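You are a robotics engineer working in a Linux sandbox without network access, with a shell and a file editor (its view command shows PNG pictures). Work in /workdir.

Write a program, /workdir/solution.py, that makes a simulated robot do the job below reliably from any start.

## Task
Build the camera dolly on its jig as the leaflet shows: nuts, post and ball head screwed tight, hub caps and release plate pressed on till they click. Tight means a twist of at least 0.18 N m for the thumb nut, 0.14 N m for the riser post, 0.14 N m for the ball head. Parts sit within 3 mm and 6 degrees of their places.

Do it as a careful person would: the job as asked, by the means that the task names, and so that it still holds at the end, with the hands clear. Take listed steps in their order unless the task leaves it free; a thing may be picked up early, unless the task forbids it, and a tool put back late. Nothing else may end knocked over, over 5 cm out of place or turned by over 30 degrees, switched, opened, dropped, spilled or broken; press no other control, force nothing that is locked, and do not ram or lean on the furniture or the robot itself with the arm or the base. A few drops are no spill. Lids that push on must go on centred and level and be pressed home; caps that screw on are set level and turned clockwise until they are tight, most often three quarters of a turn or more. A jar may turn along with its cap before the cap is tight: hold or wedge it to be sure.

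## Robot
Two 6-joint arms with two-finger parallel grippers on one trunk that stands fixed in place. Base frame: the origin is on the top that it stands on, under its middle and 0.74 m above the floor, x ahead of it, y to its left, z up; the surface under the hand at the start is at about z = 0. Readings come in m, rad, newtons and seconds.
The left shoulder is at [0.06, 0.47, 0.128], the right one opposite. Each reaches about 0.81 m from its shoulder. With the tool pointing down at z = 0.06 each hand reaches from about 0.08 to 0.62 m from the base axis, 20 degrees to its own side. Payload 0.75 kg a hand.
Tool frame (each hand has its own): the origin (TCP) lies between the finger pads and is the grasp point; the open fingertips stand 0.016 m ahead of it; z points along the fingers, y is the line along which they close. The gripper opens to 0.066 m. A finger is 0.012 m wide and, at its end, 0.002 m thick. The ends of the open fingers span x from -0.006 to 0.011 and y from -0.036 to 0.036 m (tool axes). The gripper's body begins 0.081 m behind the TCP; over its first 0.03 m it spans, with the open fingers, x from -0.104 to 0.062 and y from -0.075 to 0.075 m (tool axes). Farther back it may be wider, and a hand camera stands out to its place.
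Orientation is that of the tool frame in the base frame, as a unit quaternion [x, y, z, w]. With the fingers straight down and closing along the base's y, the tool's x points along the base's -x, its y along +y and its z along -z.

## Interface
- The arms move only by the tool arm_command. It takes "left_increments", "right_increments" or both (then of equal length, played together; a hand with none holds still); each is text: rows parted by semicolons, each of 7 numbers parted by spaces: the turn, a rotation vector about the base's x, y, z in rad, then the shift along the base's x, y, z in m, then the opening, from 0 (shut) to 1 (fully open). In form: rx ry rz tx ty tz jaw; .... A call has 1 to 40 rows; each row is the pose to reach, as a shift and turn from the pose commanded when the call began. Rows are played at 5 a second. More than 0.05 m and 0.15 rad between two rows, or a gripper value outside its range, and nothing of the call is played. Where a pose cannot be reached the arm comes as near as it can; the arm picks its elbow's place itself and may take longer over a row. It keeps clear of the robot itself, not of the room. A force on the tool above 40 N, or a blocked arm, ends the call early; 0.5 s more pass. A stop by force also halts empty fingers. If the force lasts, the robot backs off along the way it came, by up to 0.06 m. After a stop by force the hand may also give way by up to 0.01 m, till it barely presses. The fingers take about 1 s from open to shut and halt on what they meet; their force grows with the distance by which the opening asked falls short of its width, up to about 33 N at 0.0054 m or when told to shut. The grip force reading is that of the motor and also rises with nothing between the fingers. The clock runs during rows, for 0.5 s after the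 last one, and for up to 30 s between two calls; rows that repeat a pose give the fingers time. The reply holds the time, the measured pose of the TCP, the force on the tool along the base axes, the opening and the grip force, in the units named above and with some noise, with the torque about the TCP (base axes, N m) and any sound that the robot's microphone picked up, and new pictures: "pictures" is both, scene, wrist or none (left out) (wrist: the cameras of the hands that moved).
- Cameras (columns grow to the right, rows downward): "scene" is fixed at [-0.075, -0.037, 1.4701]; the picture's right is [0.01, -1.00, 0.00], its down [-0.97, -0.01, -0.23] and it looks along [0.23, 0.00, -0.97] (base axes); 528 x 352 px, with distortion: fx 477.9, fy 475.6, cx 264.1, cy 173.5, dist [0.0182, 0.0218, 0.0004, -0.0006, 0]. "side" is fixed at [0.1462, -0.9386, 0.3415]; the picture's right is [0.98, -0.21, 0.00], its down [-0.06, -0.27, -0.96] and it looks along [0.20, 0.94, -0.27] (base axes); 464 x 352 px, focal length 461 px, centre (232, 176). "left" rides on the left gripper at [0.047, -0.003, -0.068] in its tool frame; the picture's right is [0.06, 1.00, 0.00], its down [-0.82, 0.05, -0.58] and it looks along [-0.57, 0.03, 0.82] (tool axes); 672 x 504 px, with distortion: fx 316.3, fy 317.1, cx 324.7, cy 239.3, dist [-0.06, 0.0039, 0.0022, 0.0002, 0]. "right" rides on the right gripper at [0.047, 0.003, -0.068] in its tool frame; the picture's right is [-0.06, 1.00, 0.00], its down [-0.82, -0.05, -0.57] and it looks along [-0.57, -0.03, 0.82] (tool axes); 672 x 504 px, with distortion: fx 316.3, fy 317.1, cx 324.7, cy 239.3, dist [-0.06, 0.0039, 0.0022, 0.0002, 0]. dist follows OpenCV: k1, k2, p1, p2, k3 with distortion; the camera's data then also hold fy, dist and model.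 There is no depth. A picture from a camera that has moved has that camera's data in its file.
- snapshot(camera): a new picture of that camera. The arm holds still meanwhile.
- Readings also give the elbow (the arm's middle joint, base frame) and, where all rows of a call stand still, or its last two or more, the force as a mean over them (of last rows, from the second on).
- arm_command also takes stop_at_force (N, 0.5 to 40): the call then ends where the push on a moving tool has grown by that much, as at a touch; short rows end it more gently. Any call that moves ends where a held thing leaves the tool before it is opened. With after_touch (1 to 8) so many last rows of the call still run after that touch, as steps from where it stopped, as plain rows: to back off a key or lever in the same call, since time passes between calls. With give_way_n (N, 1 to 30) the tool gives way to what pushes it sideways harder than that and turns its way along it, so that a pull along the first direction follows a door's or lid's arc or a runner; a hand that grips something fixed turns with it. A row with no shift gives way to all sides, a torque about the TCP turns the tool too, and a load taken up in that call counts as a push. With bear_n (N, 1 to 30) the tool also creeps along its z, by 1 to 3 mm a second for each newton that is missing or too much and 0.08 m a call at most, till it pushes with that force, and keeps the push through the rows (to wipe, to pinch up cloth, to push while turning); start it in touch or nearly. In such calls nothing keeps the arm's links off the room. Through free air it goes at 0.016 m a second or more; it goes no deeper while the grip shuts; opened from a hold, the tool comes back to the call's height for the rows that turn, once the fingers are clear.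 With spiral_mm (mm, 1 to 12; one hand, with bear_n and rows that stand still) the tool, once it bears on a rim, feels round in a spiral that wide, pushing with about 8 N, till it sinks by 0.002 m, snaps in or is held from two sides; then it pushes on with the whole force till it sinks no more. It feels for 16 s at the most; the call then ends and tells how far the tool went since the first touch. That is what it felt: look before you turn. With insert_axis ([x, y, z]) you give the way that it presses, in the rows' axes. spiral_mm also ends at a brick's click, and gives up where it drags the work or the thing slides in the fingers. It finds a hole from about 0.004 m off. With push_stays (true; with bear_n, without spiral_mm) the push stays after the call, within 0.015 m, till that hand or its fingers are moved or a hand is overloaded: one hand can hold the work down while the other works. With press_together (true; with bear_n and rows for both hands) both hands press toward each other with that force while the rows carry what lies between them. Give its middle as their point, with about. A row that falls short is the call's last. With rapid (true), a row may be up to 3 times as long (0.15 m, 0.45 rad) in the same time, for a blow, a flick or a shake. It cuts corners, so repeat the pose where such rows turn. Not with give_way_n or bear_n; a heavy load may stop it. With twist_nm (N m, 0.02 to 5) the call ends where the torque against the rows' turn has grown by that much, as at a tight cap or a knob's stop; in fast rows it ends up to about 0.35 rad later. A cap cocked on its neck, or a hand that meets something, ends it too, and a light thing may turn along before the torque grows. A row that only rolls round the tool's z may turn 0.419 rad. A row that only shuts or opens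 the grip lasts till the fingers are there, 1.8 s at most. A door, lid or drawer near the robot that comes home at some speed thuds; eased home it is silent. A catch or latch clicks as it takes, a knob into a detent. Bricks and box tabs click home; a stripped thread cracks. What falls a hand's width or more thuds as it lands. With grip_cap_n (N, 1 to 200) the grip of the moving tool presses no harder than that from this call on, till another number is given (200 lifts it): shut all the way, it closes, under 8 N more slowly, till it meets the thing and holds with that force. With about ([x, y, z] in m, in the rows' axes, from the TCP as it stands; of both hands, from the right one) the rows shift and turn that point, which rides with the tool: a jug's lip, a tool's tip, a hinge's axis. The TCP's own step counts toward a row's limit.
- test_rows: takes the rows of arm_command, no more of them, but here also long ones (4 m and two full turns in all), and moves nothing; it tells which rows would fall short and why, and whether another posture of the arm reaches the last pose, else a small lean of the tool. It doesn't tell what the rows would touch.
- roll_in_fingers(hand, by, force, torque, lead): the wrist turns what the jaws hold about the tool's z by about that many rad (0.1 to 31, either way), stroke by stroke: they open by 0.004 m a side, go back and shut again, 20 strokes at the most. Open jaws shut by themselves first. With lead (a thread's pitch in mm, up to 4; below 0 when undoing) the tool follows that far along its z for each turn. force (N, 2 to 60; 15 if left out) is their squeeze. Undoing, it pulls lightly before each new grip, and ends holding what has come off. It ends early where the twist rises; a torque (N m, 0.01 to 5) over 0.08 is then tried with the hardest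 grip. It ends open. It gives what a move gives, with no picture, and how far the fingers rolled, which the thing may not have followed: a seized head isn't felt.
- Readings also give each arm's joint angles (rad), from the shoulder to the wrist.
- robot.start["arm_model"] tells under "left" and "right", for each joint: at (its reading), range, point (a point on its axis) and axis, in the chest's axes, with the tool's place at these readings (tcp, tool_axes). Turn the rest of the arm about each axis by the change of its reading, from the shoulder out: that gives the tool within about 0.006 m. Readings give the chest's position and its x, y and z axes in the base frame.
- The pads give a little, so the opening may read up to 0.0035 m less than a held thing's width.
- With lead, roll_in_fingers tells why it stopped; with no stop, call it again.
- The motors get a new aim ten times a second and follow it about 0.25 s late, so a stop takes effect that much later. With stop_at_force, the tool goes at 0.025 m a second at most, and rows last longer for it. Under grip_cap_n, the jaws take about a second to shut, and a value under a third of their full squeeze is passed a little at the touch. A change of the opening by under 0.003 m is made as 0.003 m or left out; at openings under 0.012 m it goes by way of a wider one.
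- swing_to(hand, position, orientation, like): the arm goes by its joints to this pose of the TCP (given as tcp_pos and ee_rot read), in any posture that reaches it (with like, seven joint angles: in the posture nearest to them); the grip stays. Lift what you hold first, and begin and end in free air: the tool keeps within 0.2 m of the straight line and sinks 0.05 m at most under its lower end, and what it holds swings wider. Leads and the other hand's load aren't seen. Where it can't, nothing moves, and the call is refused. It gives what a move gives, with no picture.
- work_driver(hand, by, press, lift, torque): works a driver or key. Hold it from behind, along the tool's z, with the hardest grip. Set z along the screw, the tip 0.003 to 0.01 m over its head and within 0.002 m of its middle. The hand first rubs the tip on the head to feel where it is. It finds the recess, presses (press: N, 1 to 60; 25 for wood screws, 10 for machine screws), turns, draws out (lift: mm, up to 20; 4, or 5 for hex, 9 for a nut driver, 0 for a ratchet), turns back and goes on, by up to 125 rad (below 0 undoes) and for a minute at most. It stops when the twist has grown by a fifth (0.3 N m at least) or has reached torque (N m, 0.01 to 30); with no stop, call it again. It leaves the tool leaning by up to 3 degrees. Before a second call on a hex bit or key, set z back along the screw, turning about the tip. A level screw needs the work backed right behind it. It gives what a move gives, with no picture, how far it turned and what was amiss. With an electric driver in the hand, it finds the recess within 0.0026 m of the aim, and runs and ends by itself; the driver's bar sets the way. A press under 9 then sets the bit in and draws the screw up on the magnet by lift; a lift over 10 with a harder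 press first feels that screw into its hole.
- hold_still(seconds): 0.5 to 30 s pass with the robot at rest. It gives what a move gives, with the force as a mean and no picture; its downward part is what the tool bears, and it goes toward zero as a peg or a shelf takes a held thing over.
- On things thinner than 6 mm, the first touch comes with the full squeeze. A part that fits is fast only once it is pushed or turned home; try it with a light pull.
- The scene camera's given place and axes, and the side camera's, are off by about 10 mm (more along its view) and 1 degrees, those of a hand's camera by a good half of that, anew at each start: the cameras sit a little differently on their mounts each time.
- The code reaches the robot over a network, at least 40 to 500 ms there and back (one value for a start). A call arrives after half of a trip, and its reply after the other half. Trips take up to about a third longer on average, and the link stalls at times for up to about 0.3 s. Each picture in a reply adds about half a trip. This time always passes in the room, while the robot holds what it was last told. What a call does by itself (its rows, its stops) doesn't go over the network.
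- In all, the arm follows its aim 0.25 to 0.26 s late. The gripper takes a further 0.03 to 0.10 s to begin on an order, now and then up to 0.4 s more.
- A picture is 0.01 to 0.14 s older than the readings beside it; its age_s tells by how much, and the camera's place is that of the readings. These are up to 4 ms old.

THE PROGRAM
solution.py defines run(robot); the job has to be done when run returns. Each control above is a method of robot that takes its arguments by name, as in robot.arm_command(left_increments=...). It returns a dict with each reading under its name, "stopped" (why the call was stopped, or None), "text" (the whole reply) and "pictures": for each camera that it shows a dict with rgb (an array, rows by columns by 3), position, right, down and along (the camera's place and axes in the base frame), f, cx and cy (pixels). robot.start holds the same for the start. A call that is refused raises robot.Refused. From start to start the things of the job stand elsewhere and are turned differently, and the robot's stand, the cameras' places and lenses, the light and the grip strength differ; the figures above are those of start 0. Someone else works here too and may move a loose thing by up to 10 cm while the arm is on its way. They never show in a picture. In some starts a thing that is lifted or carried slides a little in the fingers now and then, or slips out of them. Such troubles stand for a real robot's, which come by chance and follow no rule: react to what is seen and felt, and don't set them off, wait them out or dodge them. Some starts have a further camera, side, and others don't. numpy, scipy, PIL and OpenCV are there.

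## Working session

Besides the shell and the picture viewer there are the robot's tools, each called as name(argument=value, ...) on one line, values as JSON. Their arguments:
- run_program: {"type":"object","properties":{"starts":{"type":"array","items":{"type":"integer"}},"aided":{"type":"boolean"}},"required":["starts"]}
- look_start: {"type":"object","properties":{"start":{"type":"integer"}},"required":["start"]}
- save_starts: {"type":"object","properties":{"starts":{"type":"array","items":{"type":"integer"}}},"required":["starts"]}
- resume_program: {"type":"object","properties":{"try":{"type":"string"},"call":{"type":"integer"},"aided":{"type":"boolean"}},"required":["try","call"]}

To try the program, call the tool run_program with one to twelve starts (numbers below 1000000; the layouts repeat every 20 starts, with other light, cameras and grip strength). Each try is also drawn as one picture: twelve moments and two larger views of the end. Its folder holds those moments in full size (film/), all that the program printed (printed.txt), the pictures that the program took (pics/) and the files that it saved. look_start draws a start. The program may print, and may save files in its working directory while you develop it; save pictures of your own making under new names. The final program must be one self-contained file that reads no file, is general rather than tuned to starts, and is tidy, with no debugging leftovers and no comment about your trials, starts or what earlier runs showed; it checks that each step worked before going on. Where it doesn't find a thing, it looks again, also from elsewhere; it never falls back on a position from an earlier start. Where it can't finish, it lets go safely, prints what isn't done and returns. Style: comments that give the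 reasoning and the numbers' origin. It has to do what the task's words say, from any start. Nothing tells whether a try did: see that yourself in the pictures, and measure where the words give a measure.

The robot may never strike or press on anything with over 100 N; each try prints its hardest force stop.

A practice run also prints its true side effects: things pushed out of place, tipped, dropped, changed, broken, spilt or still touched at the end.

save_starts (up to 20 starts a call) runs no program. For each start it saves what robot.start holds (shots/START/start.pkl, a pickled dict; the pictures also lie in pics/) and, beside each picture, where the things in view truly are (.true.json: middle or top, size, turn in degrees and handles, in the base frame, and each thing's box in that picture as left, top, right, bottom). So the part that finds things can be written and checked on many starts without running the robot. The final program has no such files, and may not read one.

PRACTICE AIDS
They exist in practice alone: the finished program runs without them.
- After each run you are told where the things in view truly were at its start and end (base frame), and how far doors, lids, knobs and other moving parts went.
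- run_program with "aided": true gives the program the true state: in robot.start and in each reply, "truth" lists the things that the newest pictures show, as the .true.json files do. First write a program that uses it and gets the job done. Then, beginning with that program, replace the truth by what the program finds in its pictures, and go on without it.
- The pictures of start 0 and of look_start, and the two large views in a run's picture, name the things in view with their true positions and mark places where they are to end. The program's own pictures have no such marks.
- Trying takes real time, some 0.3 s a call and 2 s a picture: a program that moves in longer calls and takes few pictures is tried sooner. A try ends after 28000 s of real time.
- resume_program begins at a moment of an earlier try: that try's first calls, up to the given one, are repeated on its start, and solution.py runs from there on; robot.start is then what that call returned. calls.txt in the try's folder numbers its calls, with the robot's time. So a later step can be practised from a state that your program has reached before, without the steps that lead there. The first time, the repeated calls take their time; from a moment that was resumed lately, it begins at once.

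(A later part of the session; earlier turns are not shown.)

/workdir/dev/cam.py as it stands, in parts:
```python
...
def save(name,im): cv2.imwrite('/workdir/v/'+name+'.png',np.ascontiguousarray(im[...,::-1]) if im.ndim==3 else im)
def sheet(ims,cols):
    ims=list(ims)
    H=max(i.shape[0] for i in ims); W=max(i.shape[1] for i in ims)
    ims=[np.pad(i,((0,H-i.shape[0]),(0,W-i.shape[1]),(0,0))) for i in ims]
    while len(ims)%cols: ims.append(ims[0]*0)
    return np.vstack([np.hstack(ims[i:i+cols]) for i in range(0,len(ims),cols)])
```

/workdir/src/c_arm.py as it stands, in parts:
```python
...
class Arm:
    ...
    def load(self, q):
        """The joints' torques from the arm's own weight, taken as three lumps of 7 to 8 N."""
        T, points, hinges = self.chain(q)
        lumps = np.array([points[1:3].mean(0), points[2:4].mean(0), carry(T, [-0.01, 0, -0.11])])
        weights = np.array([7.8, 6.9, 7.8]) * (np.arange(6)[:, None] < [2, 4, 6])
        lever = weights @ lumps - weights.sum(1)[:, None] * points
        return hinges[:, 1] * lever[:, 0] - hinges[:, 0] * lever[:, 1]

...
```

```bash
cd /workdir && ls -la . src dev runs v | head -120 && cat src/a_head.py
```

```text
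.:
total 40
drwxr-xr-x  9 agent agent 4096 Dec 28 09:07 .
drwxr-xr-x 22 root  root  4096 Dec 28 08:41 ..
drwxr-xr-x  3 agent agent 4096 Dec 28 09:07 dev
drwxr-xr-x  2 agent agent 4096 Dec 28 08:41 pics
drwxr-xr-x  8 agent agent 4096 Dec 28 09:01 runs
drwxr-xr-x 22 agent agent 4096 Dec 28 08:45 shots
-rw-r--r--  1 agent agent 1581 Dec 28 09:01 solution.py
drwxr-xr-x  2 agent agent 4096 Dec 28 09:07 src
drwxr-xr-x  3 agent agent 4096 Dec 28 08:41 start0
drwxr-xr-x  2 agent agent 4096 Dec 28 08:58 v

dev:
total 321796
drwxr-xr-x 3 agent agent      4096 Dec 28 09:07 .
drwxr-xr-x 9 agent agent      4096 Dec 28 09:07 ..
drwxr-xr-x 2 agent agent      4096 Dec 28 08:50 __pycache__
-rw-r--r-- 1 agent agent     23546 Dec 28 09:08 _all.py
-rw-r--r-- 1 agent agent 109812191 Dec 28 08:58 all1.pkl
-rw-r--r-- 1 agent agent 109812726 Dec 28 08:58 all2.pkl
-rw-r--r-- 1 agent agent 109812718 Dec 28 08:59 all3.pkl
-rw-r--r-- 1 agent agent      1881 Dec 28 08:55 cam.py
-rw-r--r-- 1 agent agent      2201 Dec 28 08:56 e1.py
-rw-r--r-- 1 agent agent      1896 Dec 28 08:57 e2.py
-rw-r--r-- 1 agent agent      2178 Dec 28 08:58 e3.py
-rw-r--r-- 1 agent agent      2745 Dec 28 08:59 e4.py
-rw-r--r-- 1 agent agent      1456 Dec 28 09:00 e5.py
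-rw-r--r-- 1 agent agent      3256 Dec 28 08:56 grid.py
-rw-r--r-- 1 agent agent      2756 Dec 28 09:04 kin.py
-rw-r--r-- 1 agent agent       459 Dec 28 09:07 lib.py
-rw-r--r-- 1 agent agent       804 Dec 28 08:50 rec.py

runs:
total 32
drwxr-xr-x 8 agent agent 4096 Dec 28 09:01 .
drwxr-xr-x 9 agent agent 4096 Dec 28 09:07 ..
drwxr-xr-x 3 agent agent 4096 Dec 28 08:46 002_start2
drwxr-xr-x 4 agent agent 4096 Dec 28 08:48 003_start0
drwxr-xr-x 4 agent agent 4096 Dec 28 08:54 004_start0
drwxr-xr-x 4 agent agent 4096 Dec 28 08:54 004_start2
drwxr-xr-x 4 agent agent 4096 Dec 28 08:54 004_start5
drwxr-xr-x 4 agent agent 4096 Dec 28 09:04 005_start0

src:
total 40
drwxr-xr-x 2 agent agent  4096 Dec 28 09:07 .
drwxr-xr-x 9 agent agent  4096 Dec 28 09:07 ..
-rw-r--r-- 1 agent agent  1871 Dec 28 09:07 a_head.py
-rw-r--r-- 1 agent agent  9171 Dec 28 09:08 b_view.py
-rw-r--r-- 1 agent agent 12504 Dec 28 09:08 c_arm.py

v:
total 13212
drwxr-xr-x 2 agent agent    4096 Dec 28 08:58 .
drwxr-xr-x 9 agent agent    4096 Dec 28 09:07 ..
-rw-r--r-- 1 agent agent 1997722 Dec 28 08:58 a.png
-rw-r--r-- 1 agent agent  776290 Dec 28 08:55 b.png
-rw-r--r-- 1 agent agent 1042973 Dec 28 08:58 m0.png
-rw-r--r-- 1 agent agent  955302 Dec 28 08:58 m2.png
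-rw-r--r-- 1 agent agent  942465 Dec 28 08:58 m5.png
-rw-r--r-- 1 agent agent  710261 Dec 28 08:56 m_left.png
-rw-r--r-- 1 agent agent  782470 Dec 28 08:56 m_right.png
-rw-r--r-- 1 agent agent 3611087 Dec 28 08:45 scenes0.png
-rw-r--r-- 1 agent agent 2680913 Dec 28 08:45 scenes1.png
"""Builds the camera dolly."""
import itertools

import cv2
import numpy as np
from scipy.spatial.transform import Rotation

cv2.setNumThreads(1)
MM = 1e-3
DEG = np.pi / 180
EX, EY, EZ = np.eye(3)


# ---------------------------------------------------------------------------------------------
# Poses (4 x 4 matrices)
# ---------------------------------------------------------------------------------------------

def rot(v):
    """The rotation matrix of a rotation vector."""
    return cv2.Rodrigues(np.array(v, float))[0]


def rotvec(R):
    return Rotation.from_matrix(R).as_rotvec()


def pose(R=np.eye(3), p=(0, 0, 0)):
    T = np.eye(4)
    T[:3, :3], T[:3, 3] = R, p
    return T


def inv(T):
    return pose(T[:3, :3].T, -T[:3, :3].T @ T[:3, 3])


def carry(T, points):
    return np.asarray(points, float) @ T[:3, :3].T + T[:3, 3]


def shifted(T, by):
    return pose(T[:3, :3], T[:3, 3] + by)


def nudged(T, step):
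    """T shifted by step[:3] and turned about its own origin by step[3:], in the outer axes."""
    return pose(rot(step[3:]) @ T[:3, :3], T[:3, 3] + step[:3])


def gap(A, B):
    """The step that nudges B onto A."""
    return np.concatenate([A[:3, 3] - B[:3, 3], rotvec(A[:3, :3] @ B[:3, :3].T)])


def norm(v):
    return float(np.sqrt(np.dot(v, v)))


def unit(v):
    return np.asarray(v, float) / (norm(v) + 1e-12)


def angle(a, b):
    return float(np.arccos(np.clip(unit(a) @ unit(b), -1, 1)))


def skew(v):
    return np.array([[0, -v[2], v[1]], [v[2], 0, -v[0]], [-v[1], v[0], 0]])


def axes(z, y):
    """The rotation with that z axis whose y axis comes nearest to y."""
    z = unit(z)
    y = unit(y - z * (z @ y))
    return np.array([skew(y) @ z, y, z]).T


def turn_onto(a, b):
    """The least rotation that takes direction a to direction b."""
    return rot(unit(skew(a) @ b) * angle(a, b))


DOWN = axes(-EZ, EY)
```

```bash
cd /workdir && cat src/b_view.py
```

```text
# ---------------------------------------------------------------------------------------------
# Pictures, and the cutting mat as a ruler
# ---------------------------------------------------------------------------------------------
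# All work is done in the mat's frame: origin on the bench under the mat's middle, x away from
# the robot, y to its left.

MAT_Z = 11 * MM
MAT_HALF = np.array([143, 399]) * MM
# The printed lines, measured with the hand cameras. Those across the mat's length lie up to
# 0.4 mm off an even pitch, in a pattern that repeats after five lines.
PITCH = np.array([19.78, 19.96]) * MM
LINES = [(np.arange(14) - 6.5) * PITCH[0],
         np.arange(-19, 20) * PITCH[1] + np.resize([.15, -.36, 0, .31, -.16], 39) * MM]
BOLDNESS = np.array([6, 1.3, 7.4, 2.9, 8.2])
MAT_RGB = np.array([100, 122, 90.])     # every camera's colours are scaled to show the mat so


def greenish(rgb):
    r, g, b = np.moveaxis(rgb.astype(np.float32) + 2, -1, 0)
    return (g > 1.08 * r) & (g > 1.15 * b) & (g > 30)


def colour_gain(rgb):
    """Gains that undo a camera's cast, from a picture whose greenest seventh is mat."""
    px = cv2.GaussianBlur(rgb, (0, 0), 2).reshape(-1, 3).astype(float) + 1
    px = px[px[:, 1] > 60]
    green = np.minimum(px[:, 1] / np.sqrt(px[:, 0] * px[:, 2]), 1.15 * px[:, 1] / px[:, 0])
    return MAT_RGB / np.median(px[green > np.percentile(green, 85)], 0)


class View:
    """A picture with its lens and, in T, the camera's pose (x right, y down, z along)."""

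    def __init__(self, picture, gain):
        self.rgb = np.clip(picture['rgb'] * gain, 0, 255).astype(np.uint8)
        self.f = picture['f']
        self.K = np.array([[self.f, 0, picture['cx']],
                           [0, picture.get('fy', self.f), picture['cy']], [0, 0, 1]])
        self.dist = np.array(picture.get('dist', np.zeros(5)), float)
        self.T = np.eye(4)

    def project(self, points):
        """Pixels of points; those behind the lens or far beside it land outside the picture."""
        P = (points - self.T[:3, 3]) @ self.T[:3, :3]
        depth = np.maximum(P[..., 2], np.maximum(np.hypot(P[..., 0], P[..., 1]) / 2, 1e-6))
        x, y = P[..., 0] / depth, P[..., 1] / depth
        r2 = x * x + y * y
        k1, k2, p1, p2, k3 = self.dist
        g = 1 + r2 * (k1 + r2 * (k2 + r2 * k3))
        xy = np.stack([x * g + 2 * p1 * x * y + p2 * (r2 + 2 * x * x),
                       y * g + p1 * (r2 + 2 * y * y) + 2 * p2 * x * y], -1)
        return xy * self.K.diagonal()[:2] + self.K[:2, 2]

    def rays(self, pixels):
        """Directions of pixels in the camera's axes."""
        xy = cv2.undistortPointsIter(np.asarray(pixels, float).reshape(-1, 1, 2), self.K,
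                                     self.dist, None, None, (3, 15, 1e-7)).reshape(-1, 2)
        return np.c_[xy, np.ones(len(xy))]

    def on_level(self, pixels, z):
        """Where the pixels' rays meet the level z (rays that don't sink end far away)."""
        d = self.rays(pixels) @ self.T[:3, :3].T
        return self.T[:3, 3] + d * ((z - self.T[2, 3]) / np.minimum(d[:, 2], -1e-3))[:, None]

    def grid_points(self):
        """Rays of points on thin bright lines over green, the normals of the planes that these
        lines span with the lens, and the lines' boldness."""
        ground = cv2.morphologyEx(cv2.GaussianBlur(self.rgb, (0, 0), 0.7), cv2.MORPH_OPEN,
                                  np.ones((7, 7), np.uint8))
        ok = cv2.erode(greenish(ground).astype(np.uint8), np.ones((7, 7), np.uint8),
                       borderValue=0) > 0
        g = np.log(cv2.GaussianBlur(self.rgb.astype(np.float32).mean(2), (0, 0), 1.2) + 8)
        gx, gy = cv2.Sobel(g, -1, 1, 0) / 8, cv2.Sobel(g, -1, 0, 1) / 8
        xx, yy, xy = (cv2.Sobel(g, -1, i, j) / 4 for i, j in ((2, 0), (0, 2), (1, 1)))
        a, b, c = (cv2.GaussianBlur(m, (0, 0), 2) for m in
                   (xx * xx - yy * yy, 2 * xy * (xx + yy), xx * xx + yy * yy + 2 * xy * xy))
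        bend = (xx + yy) / 2 - np.hypot((xx - yy) / 2, xy)
        # A line curves the brightness one way only; crossings and grain do so both ways.
        at = np.nonzero(ok & (bend < -0.008) & (np.hypot(a, b) > 0.75 * c))
        across = np.arctan2(b[at], a[at]) / 2
        n = np.c_[np.cos(across), np.sin(across)]
        to_crest = -n * ((gx[at] * n[:, 0] + gy[at] * n[:, 1]) / bend[at])[:, None]
        keep = np.flatnonzero(np.abs(to_crest).max(1, initial=0) <= 0.6)
        if len(keep) < 80:
            return None
        keep = keep[::1 + len(keep) // 3000]
        pixels = np.c_[at[1], at[0]][keep] + to_crest[keep]
        rays = self.rays(pixels)
        planes = np.cross(rays, self.rays(pixels + n[keep, ::-1] * [-1, 1]))
        return rays, planes / np.linalg.norm(planes, axis=1)[:, None], -bend[at][keep]

    def lock_on_grid(self, rays, planes):
        """Brings a pose that is some degrees off onto the grid, up to whole cells."""
        R = self.T[:3, :3]
        for width in (0.15, 0.08, 0.05, 0.03, 0.02, 0.02):
            N = planes @ R.T
            axis = (np.abs(N[:, 0]) > np.abs(N[:, 1])).astype(int)     # the way each line runs
            along = np.eye(3)[axis]
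            r, J = (N * along).sum(1), np.cross(N, along)
            w = 1 / (1 + (r / width) ** 2) ** 2
            R = rot(np.linalg.solve(J.T @ (J * w[:, None]) + 0.05 * np.eye(3), -J.T @ (w * r))) @ R
        # At the right height, the lines' distances from the lens all have the same phase.
        D, axis = rays @ R.T, 1 - axis
        u = D[:, :2] / np.maximum(-D[:, 2:], 0.1)
        heights = self.T[2, 3] - MAT_Z + np.arange(-25, 25, 0.7) * MM
        w = np.exp(-(((u - np.median(u, 0)) * heights.mean() / 0.1) ** 2).sum(1))
        waves = w * np.exp(2j * np.pi * np.outer(heights, (u / PITCH)[np.arange(len(u)), axis]))
        sums = np.stack([waves[:, axis == k].sum(1) for k in (0, 1)], 1)
        best = np.abs(sums).sum(1).argmax()
        xy = (np.array([0.5, 0]) - np.angle(sums[best]) / 2 / np.pi) * PITCH
        xy += np.round((self.T[:2, 3] - xy) / PITCH) * PITCH
        self.T = pose(R, [*xy, heights[best] + MAT_Z])

    def pick_cell(self, rays, planes, boldness, expected, cov):
        """Shifts the pose by the whole cells that best agree with the expected pose, with the
        mat's outline and with its pattern of bold and faint lines. Returns if that was clear."""
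        cells = np.arange(-9, 10)
        small = cv2.medianBlur(self.rgb, 7)[::4, ::4]
        rows, cols = np.indices(small.shape[:2])
        P = self.on_level(4 * np.c_[cols.ravel(), rows.ravel()], MAT_Z)
        red, green = (small[..., k].ravel().astype(float) for k in (0, 1))
        vote = greenish(small).ravel() - 0.7 * ((red > 1.5 * green) & (red > 25) & (red < 170))
        inside = [np.abs(P[:, k] + cells[:, None] * PITCH[k]) < MAT_HALF[k] for k in (0, 1)]
        score = (inside[0] * vote) @ inside[1].T / 10
        N, D = planes @ self.T[:3, :3].T, rays @ self.T[:3, :3].T
        across = (np.abs(N[:, 0]) <= np.abs(N[:, 1])) & (D[:, 2] < -0.3)
        y = self.T[1, 3] + (D[across, 1] * (MAT_Z - self.T[2, 3]) / D[across, 2])
        line = np.round(y / PITCH[1]).astype(int) + 19
        if len(np.unique(line)) > 5:
            score += [20 * np.corrcoef(boldness[across], BOLDNESS[(line + k) % 5])[0, 1]
                      for k in cells]
        shifts = np.stack(np.meshgrid(cells, cells, indexing='ij'), -1) * PITCH
        miss = gap(self.T, expected) + np.pad(shifts, ((0, 0), (0, 0), (0, 4)))
        score -= (miss @ np.linalg.inv(cov) * miss).sum(-1) / 2
        self.T = shifted(self.T, [*shifts.reshape(-1, 2)[score.argmax()], 0])
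        return score.max() - np.sort(score.ravel())[-2] > 8

    def fit_grid(self, rays, planes, prior_cov):
        """Refines the pose on the lines. Returns what they alone tell of it (an information
        matrix), or None with the pose as it was if they don't agree with it."""
        start, prior, i = self.T, np.linalg.inv(prior_cov), np.arange(len(rays))
        N = planes @ start[:3, :3].T
        axis = (np.abs(N[:, 0]) <= np.abs(N[:, 1])).astype(int)
        T = start
        for width in (8, 5, 3, 2, 1.2, 0.7, 0.5, 0.5):      # pixels
            D = rays @ T[:3, :3].T
            D[:, 2] = np.minimum(D[:, 2], -0.05)
            depth = (MAT_Z - T[2, 3]) / D[:, 2]
            P = T[:3, 3] + D * depth[:, None]
            off = [P[:, k] - LINES[k][np.clip(np.round((P[:, k] - LINES[k][0]) / PITCH[k]), 0,
                                              len(LINES[k]) - 1).astype(int)] for k in (0, 1)]
            g = np.eye(3)[axis] - np.outer(D[i, axis] / D[:, 2], EZ)
            scale = self.f / (depth * np.linalg.norm((g @ T[:3, :3])[:, :2], axis=1))
            r = np.where(axis == 0, *off) * scale
            J = np.c_[g, np.cross(P - T[:3, 3], g)] * scale[:, None]
            w = 1 / (1 + (r / width) ** 2) ** 2 / max(width, 1) ** 2
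            info = J.T @ (J * w[:, None])
            T = nudged(T, np.linalg.solve(info + prior, prior @ gap(start, T) - J.T @ (w * r)))
        if (np.abs(r) < 0.7).mean() < 0.6:
            return None
        self.T = T
        return info
```

```bash
cd /workdir && cat src/c_arm.py; cat dev/lib.py dev/rec.py
```

```text
# ---------------------------------------------------------------------------------------------
# An arm: kinematics, self-calibration and motion
# ---------------------------------------------------------------------------------------------

class Trouble(Exception):
    """A step didn't work out."""


OPEN = 66 * MM
# The camera's nominal place on the tool, as given for the left hand; the right is its mirror.
CAMERA_AXES = np.array([[0.0595, -0.8167, -0.574], [0.9982, 0.0487, 0.0345], [0, -0.575, 0.818]])
CAMERA_AT = np.array([47, -3, -68.4]) * MM
# Each motor stops short of its aim by its friction, and sags under its load (rad per N m).
# Measured on moves through free air; the shoulder's friction grows with its load.
FRICTION = np.array([4, 8, 11, 3, 5, 6]) * 1e-3
FRICTION_PER_LOAD = np.array([0, 2, 0, 0, 0, 0]) * 1e-3
SAG = np.array([0, 3.7, 2.2, 18, 18, 0]) * 1e-3
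# What calibration finds, with its spread beforehand: six joint offsets, six joints' give under
# load, the camera's shift and turn on the tool, and the base's shift and turn on the mat.
CALIBRATION_SPREAD = np.r_[[0.012] * 3, [0.04] * 3, 1e-4, 1e-3, 2e-3, 6e-3, 6e-3, 3e-3,
                           [5 * MM] * 3, [0.4 * DEG] * 3, 0.06, 0.06, 1 * MM, 2e-3, 2e-3, 0.05]
MODEL_ERROR = np.r_[[0.35 * MM] * 3, [0.08 * DEG] * 3]      # what the calibrated model leaves


class Arm:
    """Joint angles q are those that the motors read; tool(q) is where the tool truly is."""

    def __init__(self, robot, name):
        self.robot, self.name = robot, name
        self.side = 1 if name == 'left' else -1
        model, joints = robot.start['arm_model'][name], [0, 1, 3, 4, 5, 6]
        points = np.array(model['point'])
        self.shoulder = points[1] + robot.start['chest position']
        self.upper, self.fore = norm(points[3] - points[1]), norm(points[5] - points[3])
        self.hand = norm(model['tcp'] - points[5])
        reach = points[3] - points[1]
        self.crook = np.arctan2(norm(reach[:2]), reach[2]) - model['at'][1]
        self.sense = np.array([-self.side, 1, 1, -self.side, 1, -self.side])
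        self.limits = np.array(model['range'])[joints]
        mirror = np.diag([1, self.side, 1])
        u, _, vt = np.linalg.svd(mirror @ CAMERA_AXES @ np.diag([self.side, 1, 1]))
        self.nominal_camera = pose(u @ vt, mirror @ CAMERA_AT)
        self.gain = colour_gain(robot.start['pictures'][name]['rgb'])
        # Until the mat has been seen, take it to lie under the hands' starting height.
        self.first_guess = np.zeros(24)
        self.first_guess[18] = -robot.start[name + '_tcp_pos'][0]
        self.set_calibration(self.first_guess)
        self.cov = np.diag(CALIBRATION_SPREAD ** 2)
        self.sightings = []
        self.jaw = OPEN
        self.held = None
        self.take(robot.start)
        self.aim = self.q.copy()
        self.heading = np.zeros(6)

    # -- kinematics ---------------------------------------------------------------------------

    def chain(self, q):
        """The tool's pose in the base frame, and each joint's point and axis."""
        a = q * self.sense
        R0 = rot(EZ * a[0])
        elbow = self.shoulder + R0 @ rot(EY * (a[1] + self.crook))[:, 2] * self.upper
        R2 = R0 @ rot(EY * (a[1] + a[2]))
        wrist = elbow + R2[:, 2] * self.fore
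        R3 = R2 @ rot(EZ * a[3])
        R5 = R3 @ rot(EY * a[4]) @ rot(EZ * a[5])
        points = np.array([self.shoulder, self.shoulder, elbow, wrist, wrist, wrist])
        hinges = np.array([EZ, R0[:, 1], R0[:, 1], R2[:, 2], R3[:, 1], R5[:, 2]])
        return pose(R5, wrist + R5[:, 2] * self.hand), points, hinges * self.sense[:, None]

    def unchain(self, T):
        """The joint angles (elbow up, wrist bent down) of a pose in the base frame, or None."""
        W = T[:3, 3] - T[:3, 2] * self.hand - self.shoulder
        c = (W @ W - self.upper ** 2 - self.fore ** 2) / (2 * self.upper * self.fore)
        if abs(c) > 1:
            return None
        bend = np.arccos(c)
        lean = (np.arctan2(norm(W[:2]), W[2])
                - np.arctan2(self.fore * np.sin(bend), self.upper + self.fore * c))
        swing = np.arctan2(W[1], W[0])
        M = (rot(EZ * swing) @ rot(EY * (lean + bend))).T @ T[:3, :3]
        return self.sense * [swing, lean - self.crook, bend + self.crook,
                             np.arctan2(M[1, 2], M[0, 2]), np.arccos(np.clip(M[2, 2], -1, 1)),
                             np.arctan2(M[2, 1], -M[2, 0])]

    def load(self, q):
        """The joints' torques from the arm's own weight, taken as three lumps of 7 to 8 N."""
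        T, points, hinges = self.chain(q)
        lumps = np.array([points[1:3].mean(0), points[2:4].mean(0), carry(T, [-0.01, 0, -0.11])])
        weights = np.array([7.8, 6.9, 7.8]) * (np.arange(6)[:, None] < [2, 4, 6])
        lever = weights @ lumps - weights.sum(1)[:, None] * points
        return hinges[:, 1] * lever[:, 0] - hinges[:, 0] * lever[:, 1]

    def set_calibration(self, x):
        self.calibration = x
        self.offsets, self.give = x[:6], x[6:12]
        self.camera = nudged(self.nominal_camera, x[12:18])
        self.base = nudged(np.eye(4), x[18:])

    def tool(self, q=None):
        q = self.q if q is None else q
        return self.base @ self.chain(q + self.offsets + self.give * self.load(q))[0]

    def solve(self, T, margin=0.04):
        """The readings at which the tool truly has that pose, or None if out of range."""
        q = self.unchain(inv(self.base) @ T)
        if q is None:
            return None
        q = q - self.offsets
        q = q - self.give * self.load(q)
        ok = np.all((q > self.limits[:, 0] + margin) & (q < self.limits[:, 1] - margin))
        # The friction's allowance must not carry the elbow's aim past straight.
        return q if ok and q[2] > self.crook + 0.05 else None

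    # -- calibration --------------------------------------------------------------------------

    def camera_model(self, q):
        """The camera's pose at these readings and its slope by the calibration values."""
        load = self.load(q)
        T, points, hinges = self.chain(q + self.offsets + self.give * load)
        T, points, hinges = self.base @ T, carry(self.base, points), hinges @ self.base[:3, :3].T
        C = T @ self.camera
        J = np.zeros((6, 24))
        J[:, :6] = np.r_[np.cross(hinges, C[:3, 3] - points).T, hinges.T]
        J[:, 6:12] = J[:, :6] * load
        J[:3, 12:15] = J[3:, 15:18] = T[:3, :3]
        J[:, 18:] = np.eye(6)
        J[:3, 21:] = -skew(C[:3, 3] - self.base[:3, 3])
        return C, J

    def calibrate(self):
        for _ in range(3 if len(self.sightings) < 8 else 1):
            H = np.diag(CALIBRATION_SPREAD ** -2)
            b = H @ (self.first_guess - self.calibration)
            for q, seen, weight in self.sightings:
                C, J = self.camera_model(q)
                H, b = H + J.T @ weight @ J, b + J.T @ weight @ gap(seen, C)
            self.cov = np.linalg.inv(H)
            self.set_calibration(self.calibration + self.cov @ b)

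    def locate(self, picture, free):
        """A picture taken at the latest readings, as a View in the mat's frame. Taken with the
        arm free of contact, it also adds to the calibration."""
        view = View(picture, self.gain)
        expected, J = self.camera_model(self.q)
        cov = J @ self.cov @ J.T + np.diag((MODEL_ERROR * (1.5 if free else 6)) ** 2)
        view.T, view.on_grid, lines = expected, False, view.grid_points()
        unsure = np.any(np.sqrt(cov.diagonal()) > np.repeat([3 * MM, 0.7 * DEG], 3))
        if lines is not None and (not unsure or len(lines[0]) > 500):
            clear = True
            if unsure:
                view.lock_on_grid(*lines[:2])
                clear = (view.fit_grid(*lines[:2], np.eye(6) * 1e-4) is not None
                         and view.pick_cell(*lines, expected, cov))
            info = view.fit_grid(*lines[:2], cov) if clear else None
            miss = gap(view.T, expected)
            view.on_grid = info is not None and miss @ np.linalg.solve(cov, miss) < 60
            if not view.on_grid:
                view.T = expected
            elif free and np.linalg.eigvalsh(info * np.outer(MODEL_ERROR, MODEL_ERROR))[0] > 1:
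                weight = np.linalg.inv(np.linalg.inv(info) + np.diag(MODEL_ERROR ** 2))
                self.sightings.append((self.q, view.T, weight))
                self.calibrate()
        view.arm, view.width, view.tool = self, self.width, view.T @ inv(self.camera)
        return view

    # -- readings and motion ------------------------------------------------------------------

    def take(self, reply):
        """Notes a reply's readings. The angles come in steps of 1.5 mrad and the TCP to 0.1 mm,
        so the TCP sharpens them."""
        get = lambda what: reply[f'{self.name}_{what}']
        q = np.delete(get('joint angles'), 2)
        T, points, hinges = self.chain(q)
        J = np.cross(hinges, T[:3, 3] - points).T
        self.q = q + J.T @ np.linalg.solve(J @ J.T + 0.015 * np.eye(3), get('tcp_pos') - T[:3, 3])
        self.width, self.force = get('gripper_width'), np.array(get('contact_force'))
        self.reply = reply

    def view(self, free=True):
        """The picture that came with the last reply, or else a new one."""
        if self.name not in (self.reply.get('pictures') or {}):
            self.play([self.aim], pictures='wrist')
        return self.locate(self.reply['pictures'].pop(self.name), free)

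    def aim_for(self, q, heading):
        """The motors' aim that brings them to q while they turn the ways given (-1 to 1)."""
        load = self.load(q)
        return q - SAG * load + heading * (FRICTION + FRICTION_PER_LOAD * np.abs(load))

    def play(self, aims, jaws=None, **options):
        """Sends the motors through these aims, a row each. Returns why they stopped, if so."""
        jaws = np.broadcast_to(self.jaw if jaws is None else jaws, len(aims))
        for first in range(0, len(aims), 40):
            start, rows = self.chain(self.aim)[0], []
            for aim, jaw in zip(aims[first:first + 40], jaws[first:first + 40]):
                step = gap(self.chain(aim)[0], start)
                rows.append(' '.join('%.6f' % v for v in (*step[3:], *step[:3], jaw / OPEN)))
            self.take(self.robot.arm_command(**{self.name + '_increments': ';'.join(rows)},
                                             **options))
            self.aim, self.jaw = aim, jaw
            if self.reply['stopped'] or 'out of reach' in self.reply['text']:
                self.resync()
                return self.reply['stopped'] or 'out of reach'
        return None

    def swing(self, aim):
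        """Sets the motors' aim outright, which rows (being increments) cannot."""
        T = self.chain(aim)[0]
        self.take(self.robot.swing_to(
            hand=self.name, position=T[:3, 3].tolist(), like=np.insert(aim, 2, 0).tolist(),
            orientation=Rotation.from_matrix(T[:3, :3]).as_quat().tolist()))
        self.aim = aim

    def resync(self):
        self.swing(self.aim_for(self.q, 0))

    def aims_along(self, path):
        """Aims for a path of readings, with each motor led by its friction."""
        steps = np.diff([self.q, *path], axis=0)
        return [self.aim_for(q, np.clip(step / 1.5e-3, -1, 1)) for q, step in zip(path, steps)]

    def follow(self, path, jaws=None, rest=0, **options):
        aims, rows, last = self.aims_along(path), [], self.aim
        for aim in aims:
            step = gap(self.chain(aim)[0], self.chain(last)[0])
            n = int(max(norm(step[:3]) / 0.046, norm(step[3:]) / 0.14)) + 1
            rows += [last + (aim - last) * k / n for k in range(1, n + 1)]
            last = aim
        return self.play(rows + [last] * rest, jaws, **options)

    def joint_path(self, start, end):
        n = int(np.max(np.abs(end - start) / [0.07, 0.07, 0.09, 0.13, 0.13, 0.13])) + 1
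        return [start + (end - start) * k / n for k in range(1, n + 1)]

    def line(self, start, end, step=0.03):
        """Readings along the straight line between two poses of the tool, or None."""
        way = gap(end, start)
        n = int(max(norm(way[:3]) / step, norm(way[3:]) / (4 * step))) + 1
        path = [self.solve(nudged(start, way * k / n)) for k in range(1, n + 1)]
        if any(q is None for q in path) or np.abs(np.diff(path, axis=0)).max(initial=0) > 0.6:
            return None
        return path
import glob
exec(compile(''.join(open(f).read() for f in sorted(glob.glob('/workdir/src/[a-y]_*.py'))),'/workdir/dev/_all.py','exec'))
open('/workdir/dev/_all.py','w').write(''.join(open(f).read() for f in sorted(glob.glob('/workdir/src/[a-y]_*.py'))))
import pickle, time
from rec import Rec, load
from cam import save, sheet
np.set_printoptions(precision=2,suppress=True,linewidth=200,floatmode='fixed')
class Fake:
    def __init__(s,start): s.start=start
import pickle, time, copy
class Rec:
    """Wraps the robot and logs every call."""
    def __init__(s,robot):
        s.r=robot; s.start=robot.start; s.Refused=robot.Refused; s.f=open('log.pkl','wb'); s.n=0
        s.put('start',{},robot.start,0)
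    def put(s,name,kw,o,dt):
        pickle.dump((s.n,name,kw,o,dt,time.time()),s.f); s.f.flush(); s.n+=1
    def note(s,**kw):
        pickle.dump((s.n,'note',kw,None,0,time.time()),s.f); s.f.flush()
    def __getattr__(s,name):
        def call(**kw):
            t=time.time(); o=getattr(s.r,name)(**kw); s.put(name,kw,o,time.time()-t); return o
        return call
def load(path):
    out=[]
    with open(path,'rb') as f:
        while True:
            try: out.append(pickle.load(f))
            except (EOFError,pickle.UnpicklingError): return out
```

```bash
cd /workdir && rm -f dev/all1.pkl dev/all2.pkl dev/all3.pkl; cat dev/cam.py; cat solution.py; ls runs/003_start0 runs/003_start0/pics runs/004_start0; df -h /workdir; python -c "
import json;d=json.load(open('shots/0/pics/000_scene.true.json'));print(json.dumps(d)[:3500])"
```

```text
import numpy as np, cv2
from kin import *
class View:
    def __init__(s,p):
        s.rgb=p['rgb']; s.K=np.array([[p['f'],0,p['cx']],[0,p.get('fy',p['f']),p['cy']],[0,0,1.]]); s.dist=np.array(p.get('dist',[0]*5),float)
        R=np.array([p['right'],p['down'],p['along']]).T; u,_,vt=np.linalg.svd(R)
        s.T0=pose(u@vt,p['position']); s.T=s.T0.copy()
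    def pix(s,Pc):
        x=Pc[...,0]/Pc[...,2]; y=Pc[...,1]/Pc[...,2]; r2=x*x+y*y; k1,k2,p1,p2,k3=s.dist
        g=1+r2*(k1+r2*(k2+r2*k3))
        return np.stack([s.K[0,0]*(x*g+2*p1*x*y+p2*(r2+2*x*x))+s.K[0,2], s.K[1,1]*(y*g+p1*(r2+2*y*y)+2*p2*x*y)+s.K[1,2]],-1)
    def project(s,P,T=None):
        T=s.T if T is None else T
        return s.pix((np.asarray(P,float)-T[:3,3])@T[:3,:3])
    def rays(s,uv):
        xy=cv2.undistortPointsIter(np.asarray(uv,np.float64).reshape(-1,1,2),s.K,s.dist,None,None,(3,20,1e-8)).reshape(-1,2)
        return np.c_[xy,np.ones(len(xy))]
    def on_plane(s,uv,z,T=None):
        T=s.T if T is None else T
        d=s.rays(uv)@T[:3,:3].T
        return T[:3,3]+d*((z-T[2,3])/d[:,2])[:,None]
    def rectify(s,x0,x1,y0,y1,z,res=0.0005):
        X,Y=np.meshgrid(np.arange(x1,x0,-res),np.arange(y1,y0,-res),indexing='ij')
        P=np.stack([X,Y,X*0+z],-1); Pc=(P-s.T[:3,3])@s.T[:3,:3]
        uv=s.pix(Pc).astype(np.float32); uv[(Pc[...,2]<0.01)|(np.hypot(Pc[...,0],Pc[...,1])>1.7*Pc[...,2])]=-10
        return cv2.remap(s.rgb,uv[...,0],uv[...,1],cv2.INTER_LINEAR)
def save(name,im): cv2.imwrite('/workdir/v/'+name+'.png',np.ascontiguousarray(im[...,::-1]) if im.ndim==3 else im)
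def sheet(ims,cols):
    ims=list(ims)
    H=max(i.shape[0] for i in ims); W=max(i.shape[1] for i in ims)
    ims=[np.pad(i,((0,H-i.shape[0]),(0,W-i.shape[1]),(0,0))) for i in ims]
    while len(ims)%cols: ims.append(ims[0]*0)
    return np.vstack([np.hstack(ims[i:i+cols]) for i in range(0,len(ims),cols)])
import sys; sys.path.insert(0,'/workdir/dev')
from kin import *; from rec import Rec
def run(robot):
    robot=Rec(robot); cmd={}
    def swing(h,T):
        o=robot.swing_to(hand=h,position=list(T[:3,3]),orientation=list(Rot.from_matrix(T[:3,:3]).as_quat())); cmd[h]=T
        robot.note(h=h,cmd=T); return o
    def play(h,Ts,jaw=1,pic='none',tag='',**kw):
        T0=cmd[h]
        rows=[' '.join('%.6f'%v for v in [*logR(T[:3,:3]@T0[:3,:3].T),*(T[:3,3]-T0[:3,3]),jaw]) for T in Ts]
        o=robot.arm_command(**{h+'_increments':';'.join(rows)},pictures=pic,**kw); cmd[h]=Ts[-1]
        robot.note(h=h,cmd=cmd[h],tag=tag); return o
    o=swing('left',pose(DOWN,[0.27,0.33,0.2]))
    o=swing('right',pose(DOWN,[0.33,-0.08,0.14]))
    h='right'; q0=ik(h,cmd[h]); F=lambda d: fk(h,q0+np.array(d)*1e-3)
    for j in (0,1,4):
        e=np.eye(6)[j]
        play(h,[F(-50*e)]*2,tag='pre')
        for a in np.arange(12)*1.0: play(h,[F(a*e)],tag=f'step{j}')
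    w=np.array([4,19,10,3,5,6.])
    rng=np.random.default_rng(1)
    for k in range(6):
        play(h,[F(rng.choice([-40,40],6))]*2,tag='pre')
        play(h,[F(a*w) for a in (1.6,-1.4,1.2,-1.0,.8,-.6,0)],tag='dither1')
    for k in range(6):
        play(h,[F(rng.choice([-40,40],6))]*2,tag='pre')
        play(h,[F(a*w) for a in (1.4,1.4,-1.2,-1.2,1.0,1.0,-.8,-.8,0)],tag='dither2')
    for k in range(6):
        play(h,[F(rng.choice([-40,40],6))]*2,tag='pre')
        play(h,[F(a*w) for a in (-2,-2,0.5,1,1)],tag='oneside')
        play(h,[F(0*w)],tag='relax')
    for k in range(6):
        play(h,[F(0*w)],tag='same')
runs/003_start0:
calls.txt
film
film.png
pics
printed.txt
solution.py

runs/003_start0/pics:
000_left.json
000_left.png
000_right.json
000_right.png
000_scene.json
000_scene.png
000_side.json
000_side.png
002_right.json
002_right.png
003_right.json
003_right.png
005_right.json
005_right.png
006_right.json
006_right.png
007_right.json
007_right.png
008_right.json
008_right.png
010_right.json
010_right.png
011_right.json
011_right.png
012_right.json
012_right.png
014_right.json
014_right.png
015_right.json
015_right.png
016_right.json
016_right.png
018_right.json
018_right.png
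019_right.json
019_right.png
021_left.json
021_left.png
022_left.json
022_left.png
024_scene.json
024_scene.png

runs/004_start0:
calls.txt
film
film.png
log.pkl
pics
printed.txt
solution.py
Filesystem      Size  Used Avail Use% Mounted on
/dev/vda        252G  1.7G   80G   2% /
{"time_s": 0.0, "things": [{"name": "dolly axle", "centre": [0.35, 0.089, 0.019], "size": [0.117, 0.022, 0.016], "yaw": 161.0, "tilt": 0, "foot_top_z": [0.011, 0.027], "box": [220, 127, 234, 160]}, {"name": "skate wheel", "centre": [0.32, 0.175, 0.037], "size": [0.052, 0.052, 0.022], "yaw": 0.0, "tilt": 90, "foot_top_z": [0.011, 0.063], "box": [194, 142, 203, 160]}, {"name": "skate wheel", "centre": [0.32, -0.125, 0.037], "size": [0.052, 0.052, 0.022], "yaw": 0.0, "tilt": 90, "foot_top_z": [0.011, 0.063], "box": [291, 148, 299, 160]}, {"name": "dolly axle", "centre": [0.433, -0.2, 0.019], "size": [0.117, 0.022, 0.016], "yaw": -132.0, "tilt": 0, "foot_top_z": [0.011, 0.027], "box": [304, 107, 332, 133]}, {"name": "skate wheel", "centre": [0.32, 0.245, 0.037], "size": [0.052, 0.052, 0.022], "yaw": 0.0, "tilt": 90, "foot_top_z": [0.011, 0.063], "box": [171, 142, 181, 159]}, {"name": "skate wheel", "centre": [0.32, -0.195, 0.037], "size": [0.052, 0.052, 0.022], "yaw": 0.0, "tilt": 90, "foot_top_z": [0.011, 0.063], "box": [313, 148, 322, 160]}, {"name": "thumb nut", "centre": [0.188, 0.256, 0.018], "size": [0.027, 0.027, 0.014], "yaw": 120.0, "tilt": 0, "foot_top_z": [0.011, 0.025], "box": [166, 188, 176, 198]}, {"name": "hub cap", "centre": [0.235, 0.175, 0.019], "size": [0.016, 0.016, 0.016], "yaw": 19.0, "tilt": 90, "foot_top_z": [0.011, 0.027], "box": [195, 176, 202, 182]}, {"name": "hub cap", "centre": [0.235, -0.125, 0.019], "size": [0.016, 0.016, 0.016], "yaw": 19.0, "tilt": 90, "foot_top_z": [0.011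, 0.027], "box": [292, 177, 298, 183]}, {"name": "thumb nut", "centre": [0.291, -0.383, 0.012], "size": [0.027, 0.027, 0.014], "yaw": 86.0, "tilt": 48, "foot_top_z": [-0.003, 0.028]}, {"name": "hub cap", "centre": [0.235, 0.245, 0.019], "size": [0.016, 0.016, 0.016], "yaw": 19.0, "tilt": 90, "foot_top_z": [0.011, 0.027], "box": [173, 176, 179, 181]}, {"name": "hub cap", "centre": [0.235, -0.195, 0.019], "size": [0.016, 0.016, 0.016], "yaw": 19.0, "tilt": 90, "foot_top_z": [0.011, 0.027], "box": [314, 178, 320, 183]}, {"name": "riser post", "centre": [0.439, 0.389, 0.024], "size": [0.025, 0.025, 0.044], "yaw": 122.0, "tilt": 90, "foot_top_z": [0.011, 0.036], "box": [126, 110, 141, 122]}, {"name": "ball head", "centre": [0.494, -0.363, 0.023], "size": [0.048, 0.044, 0.057], "yaw": -126.0, "tilt": 78, "foot_top_z": [-0.01, 0.056], "box": [358, 92, 379, 115]}, {"name": "release plate", "centre": [0.148, -0.149, 0.007], "size": [0.04, 0.034, 0.014], "yaw": 2.0, "tilt": 0, "foot_top_z": [0.0, 0.015], "box": [296, 201, 309, 215]}, {"name": "dolly deck", "centre": [0.315, 0.025, 0.051], "size": [0.064, 0.17, 0.036], "yaw": -90.0, "tilt": 0, "foot_top_z": [0.033, 0.069], "box": [235, 126, 258, 180]}]}
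```

View /workdir/start0/pics/000_scene.png

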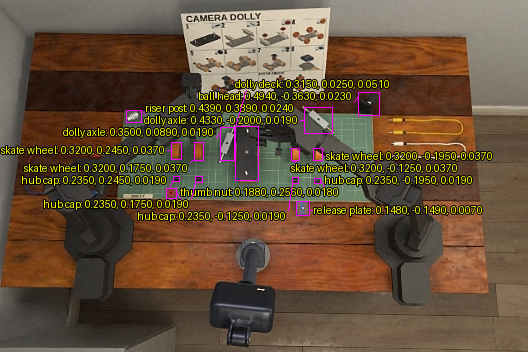

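View /workdir/start0/pics/000_left.png

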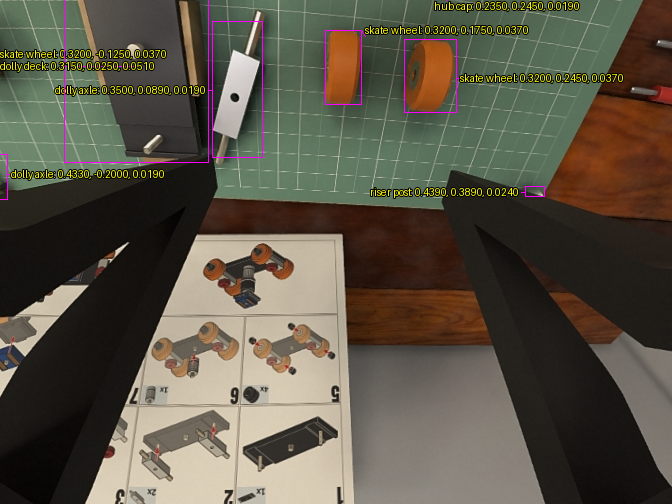

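```bash
cd /workdir && python -c "
import sys; sys.path.insert(0,'dev')
from lib import *
import glob
fs=sorted(glob.glob('runs/003_start0/pics/*_right.png'))[1:]+sorted(glob.glob('runs/003_start0/pics/*_left.png'))[1:]
ims=[cv2.imread(f)[...,::-1].copy() for f in fs]
for f,i in zip(fs,ims): cv2.putText(i,f[-13:-4],(5,495),0,0.7,(255,255,0),2)
print(len(ims))
save('a',sheet([i[:340] for i in ims[:9]],3)); save('b',sheet([i[:340] for i in ims[9:]],3))
"
```

```text
16
```

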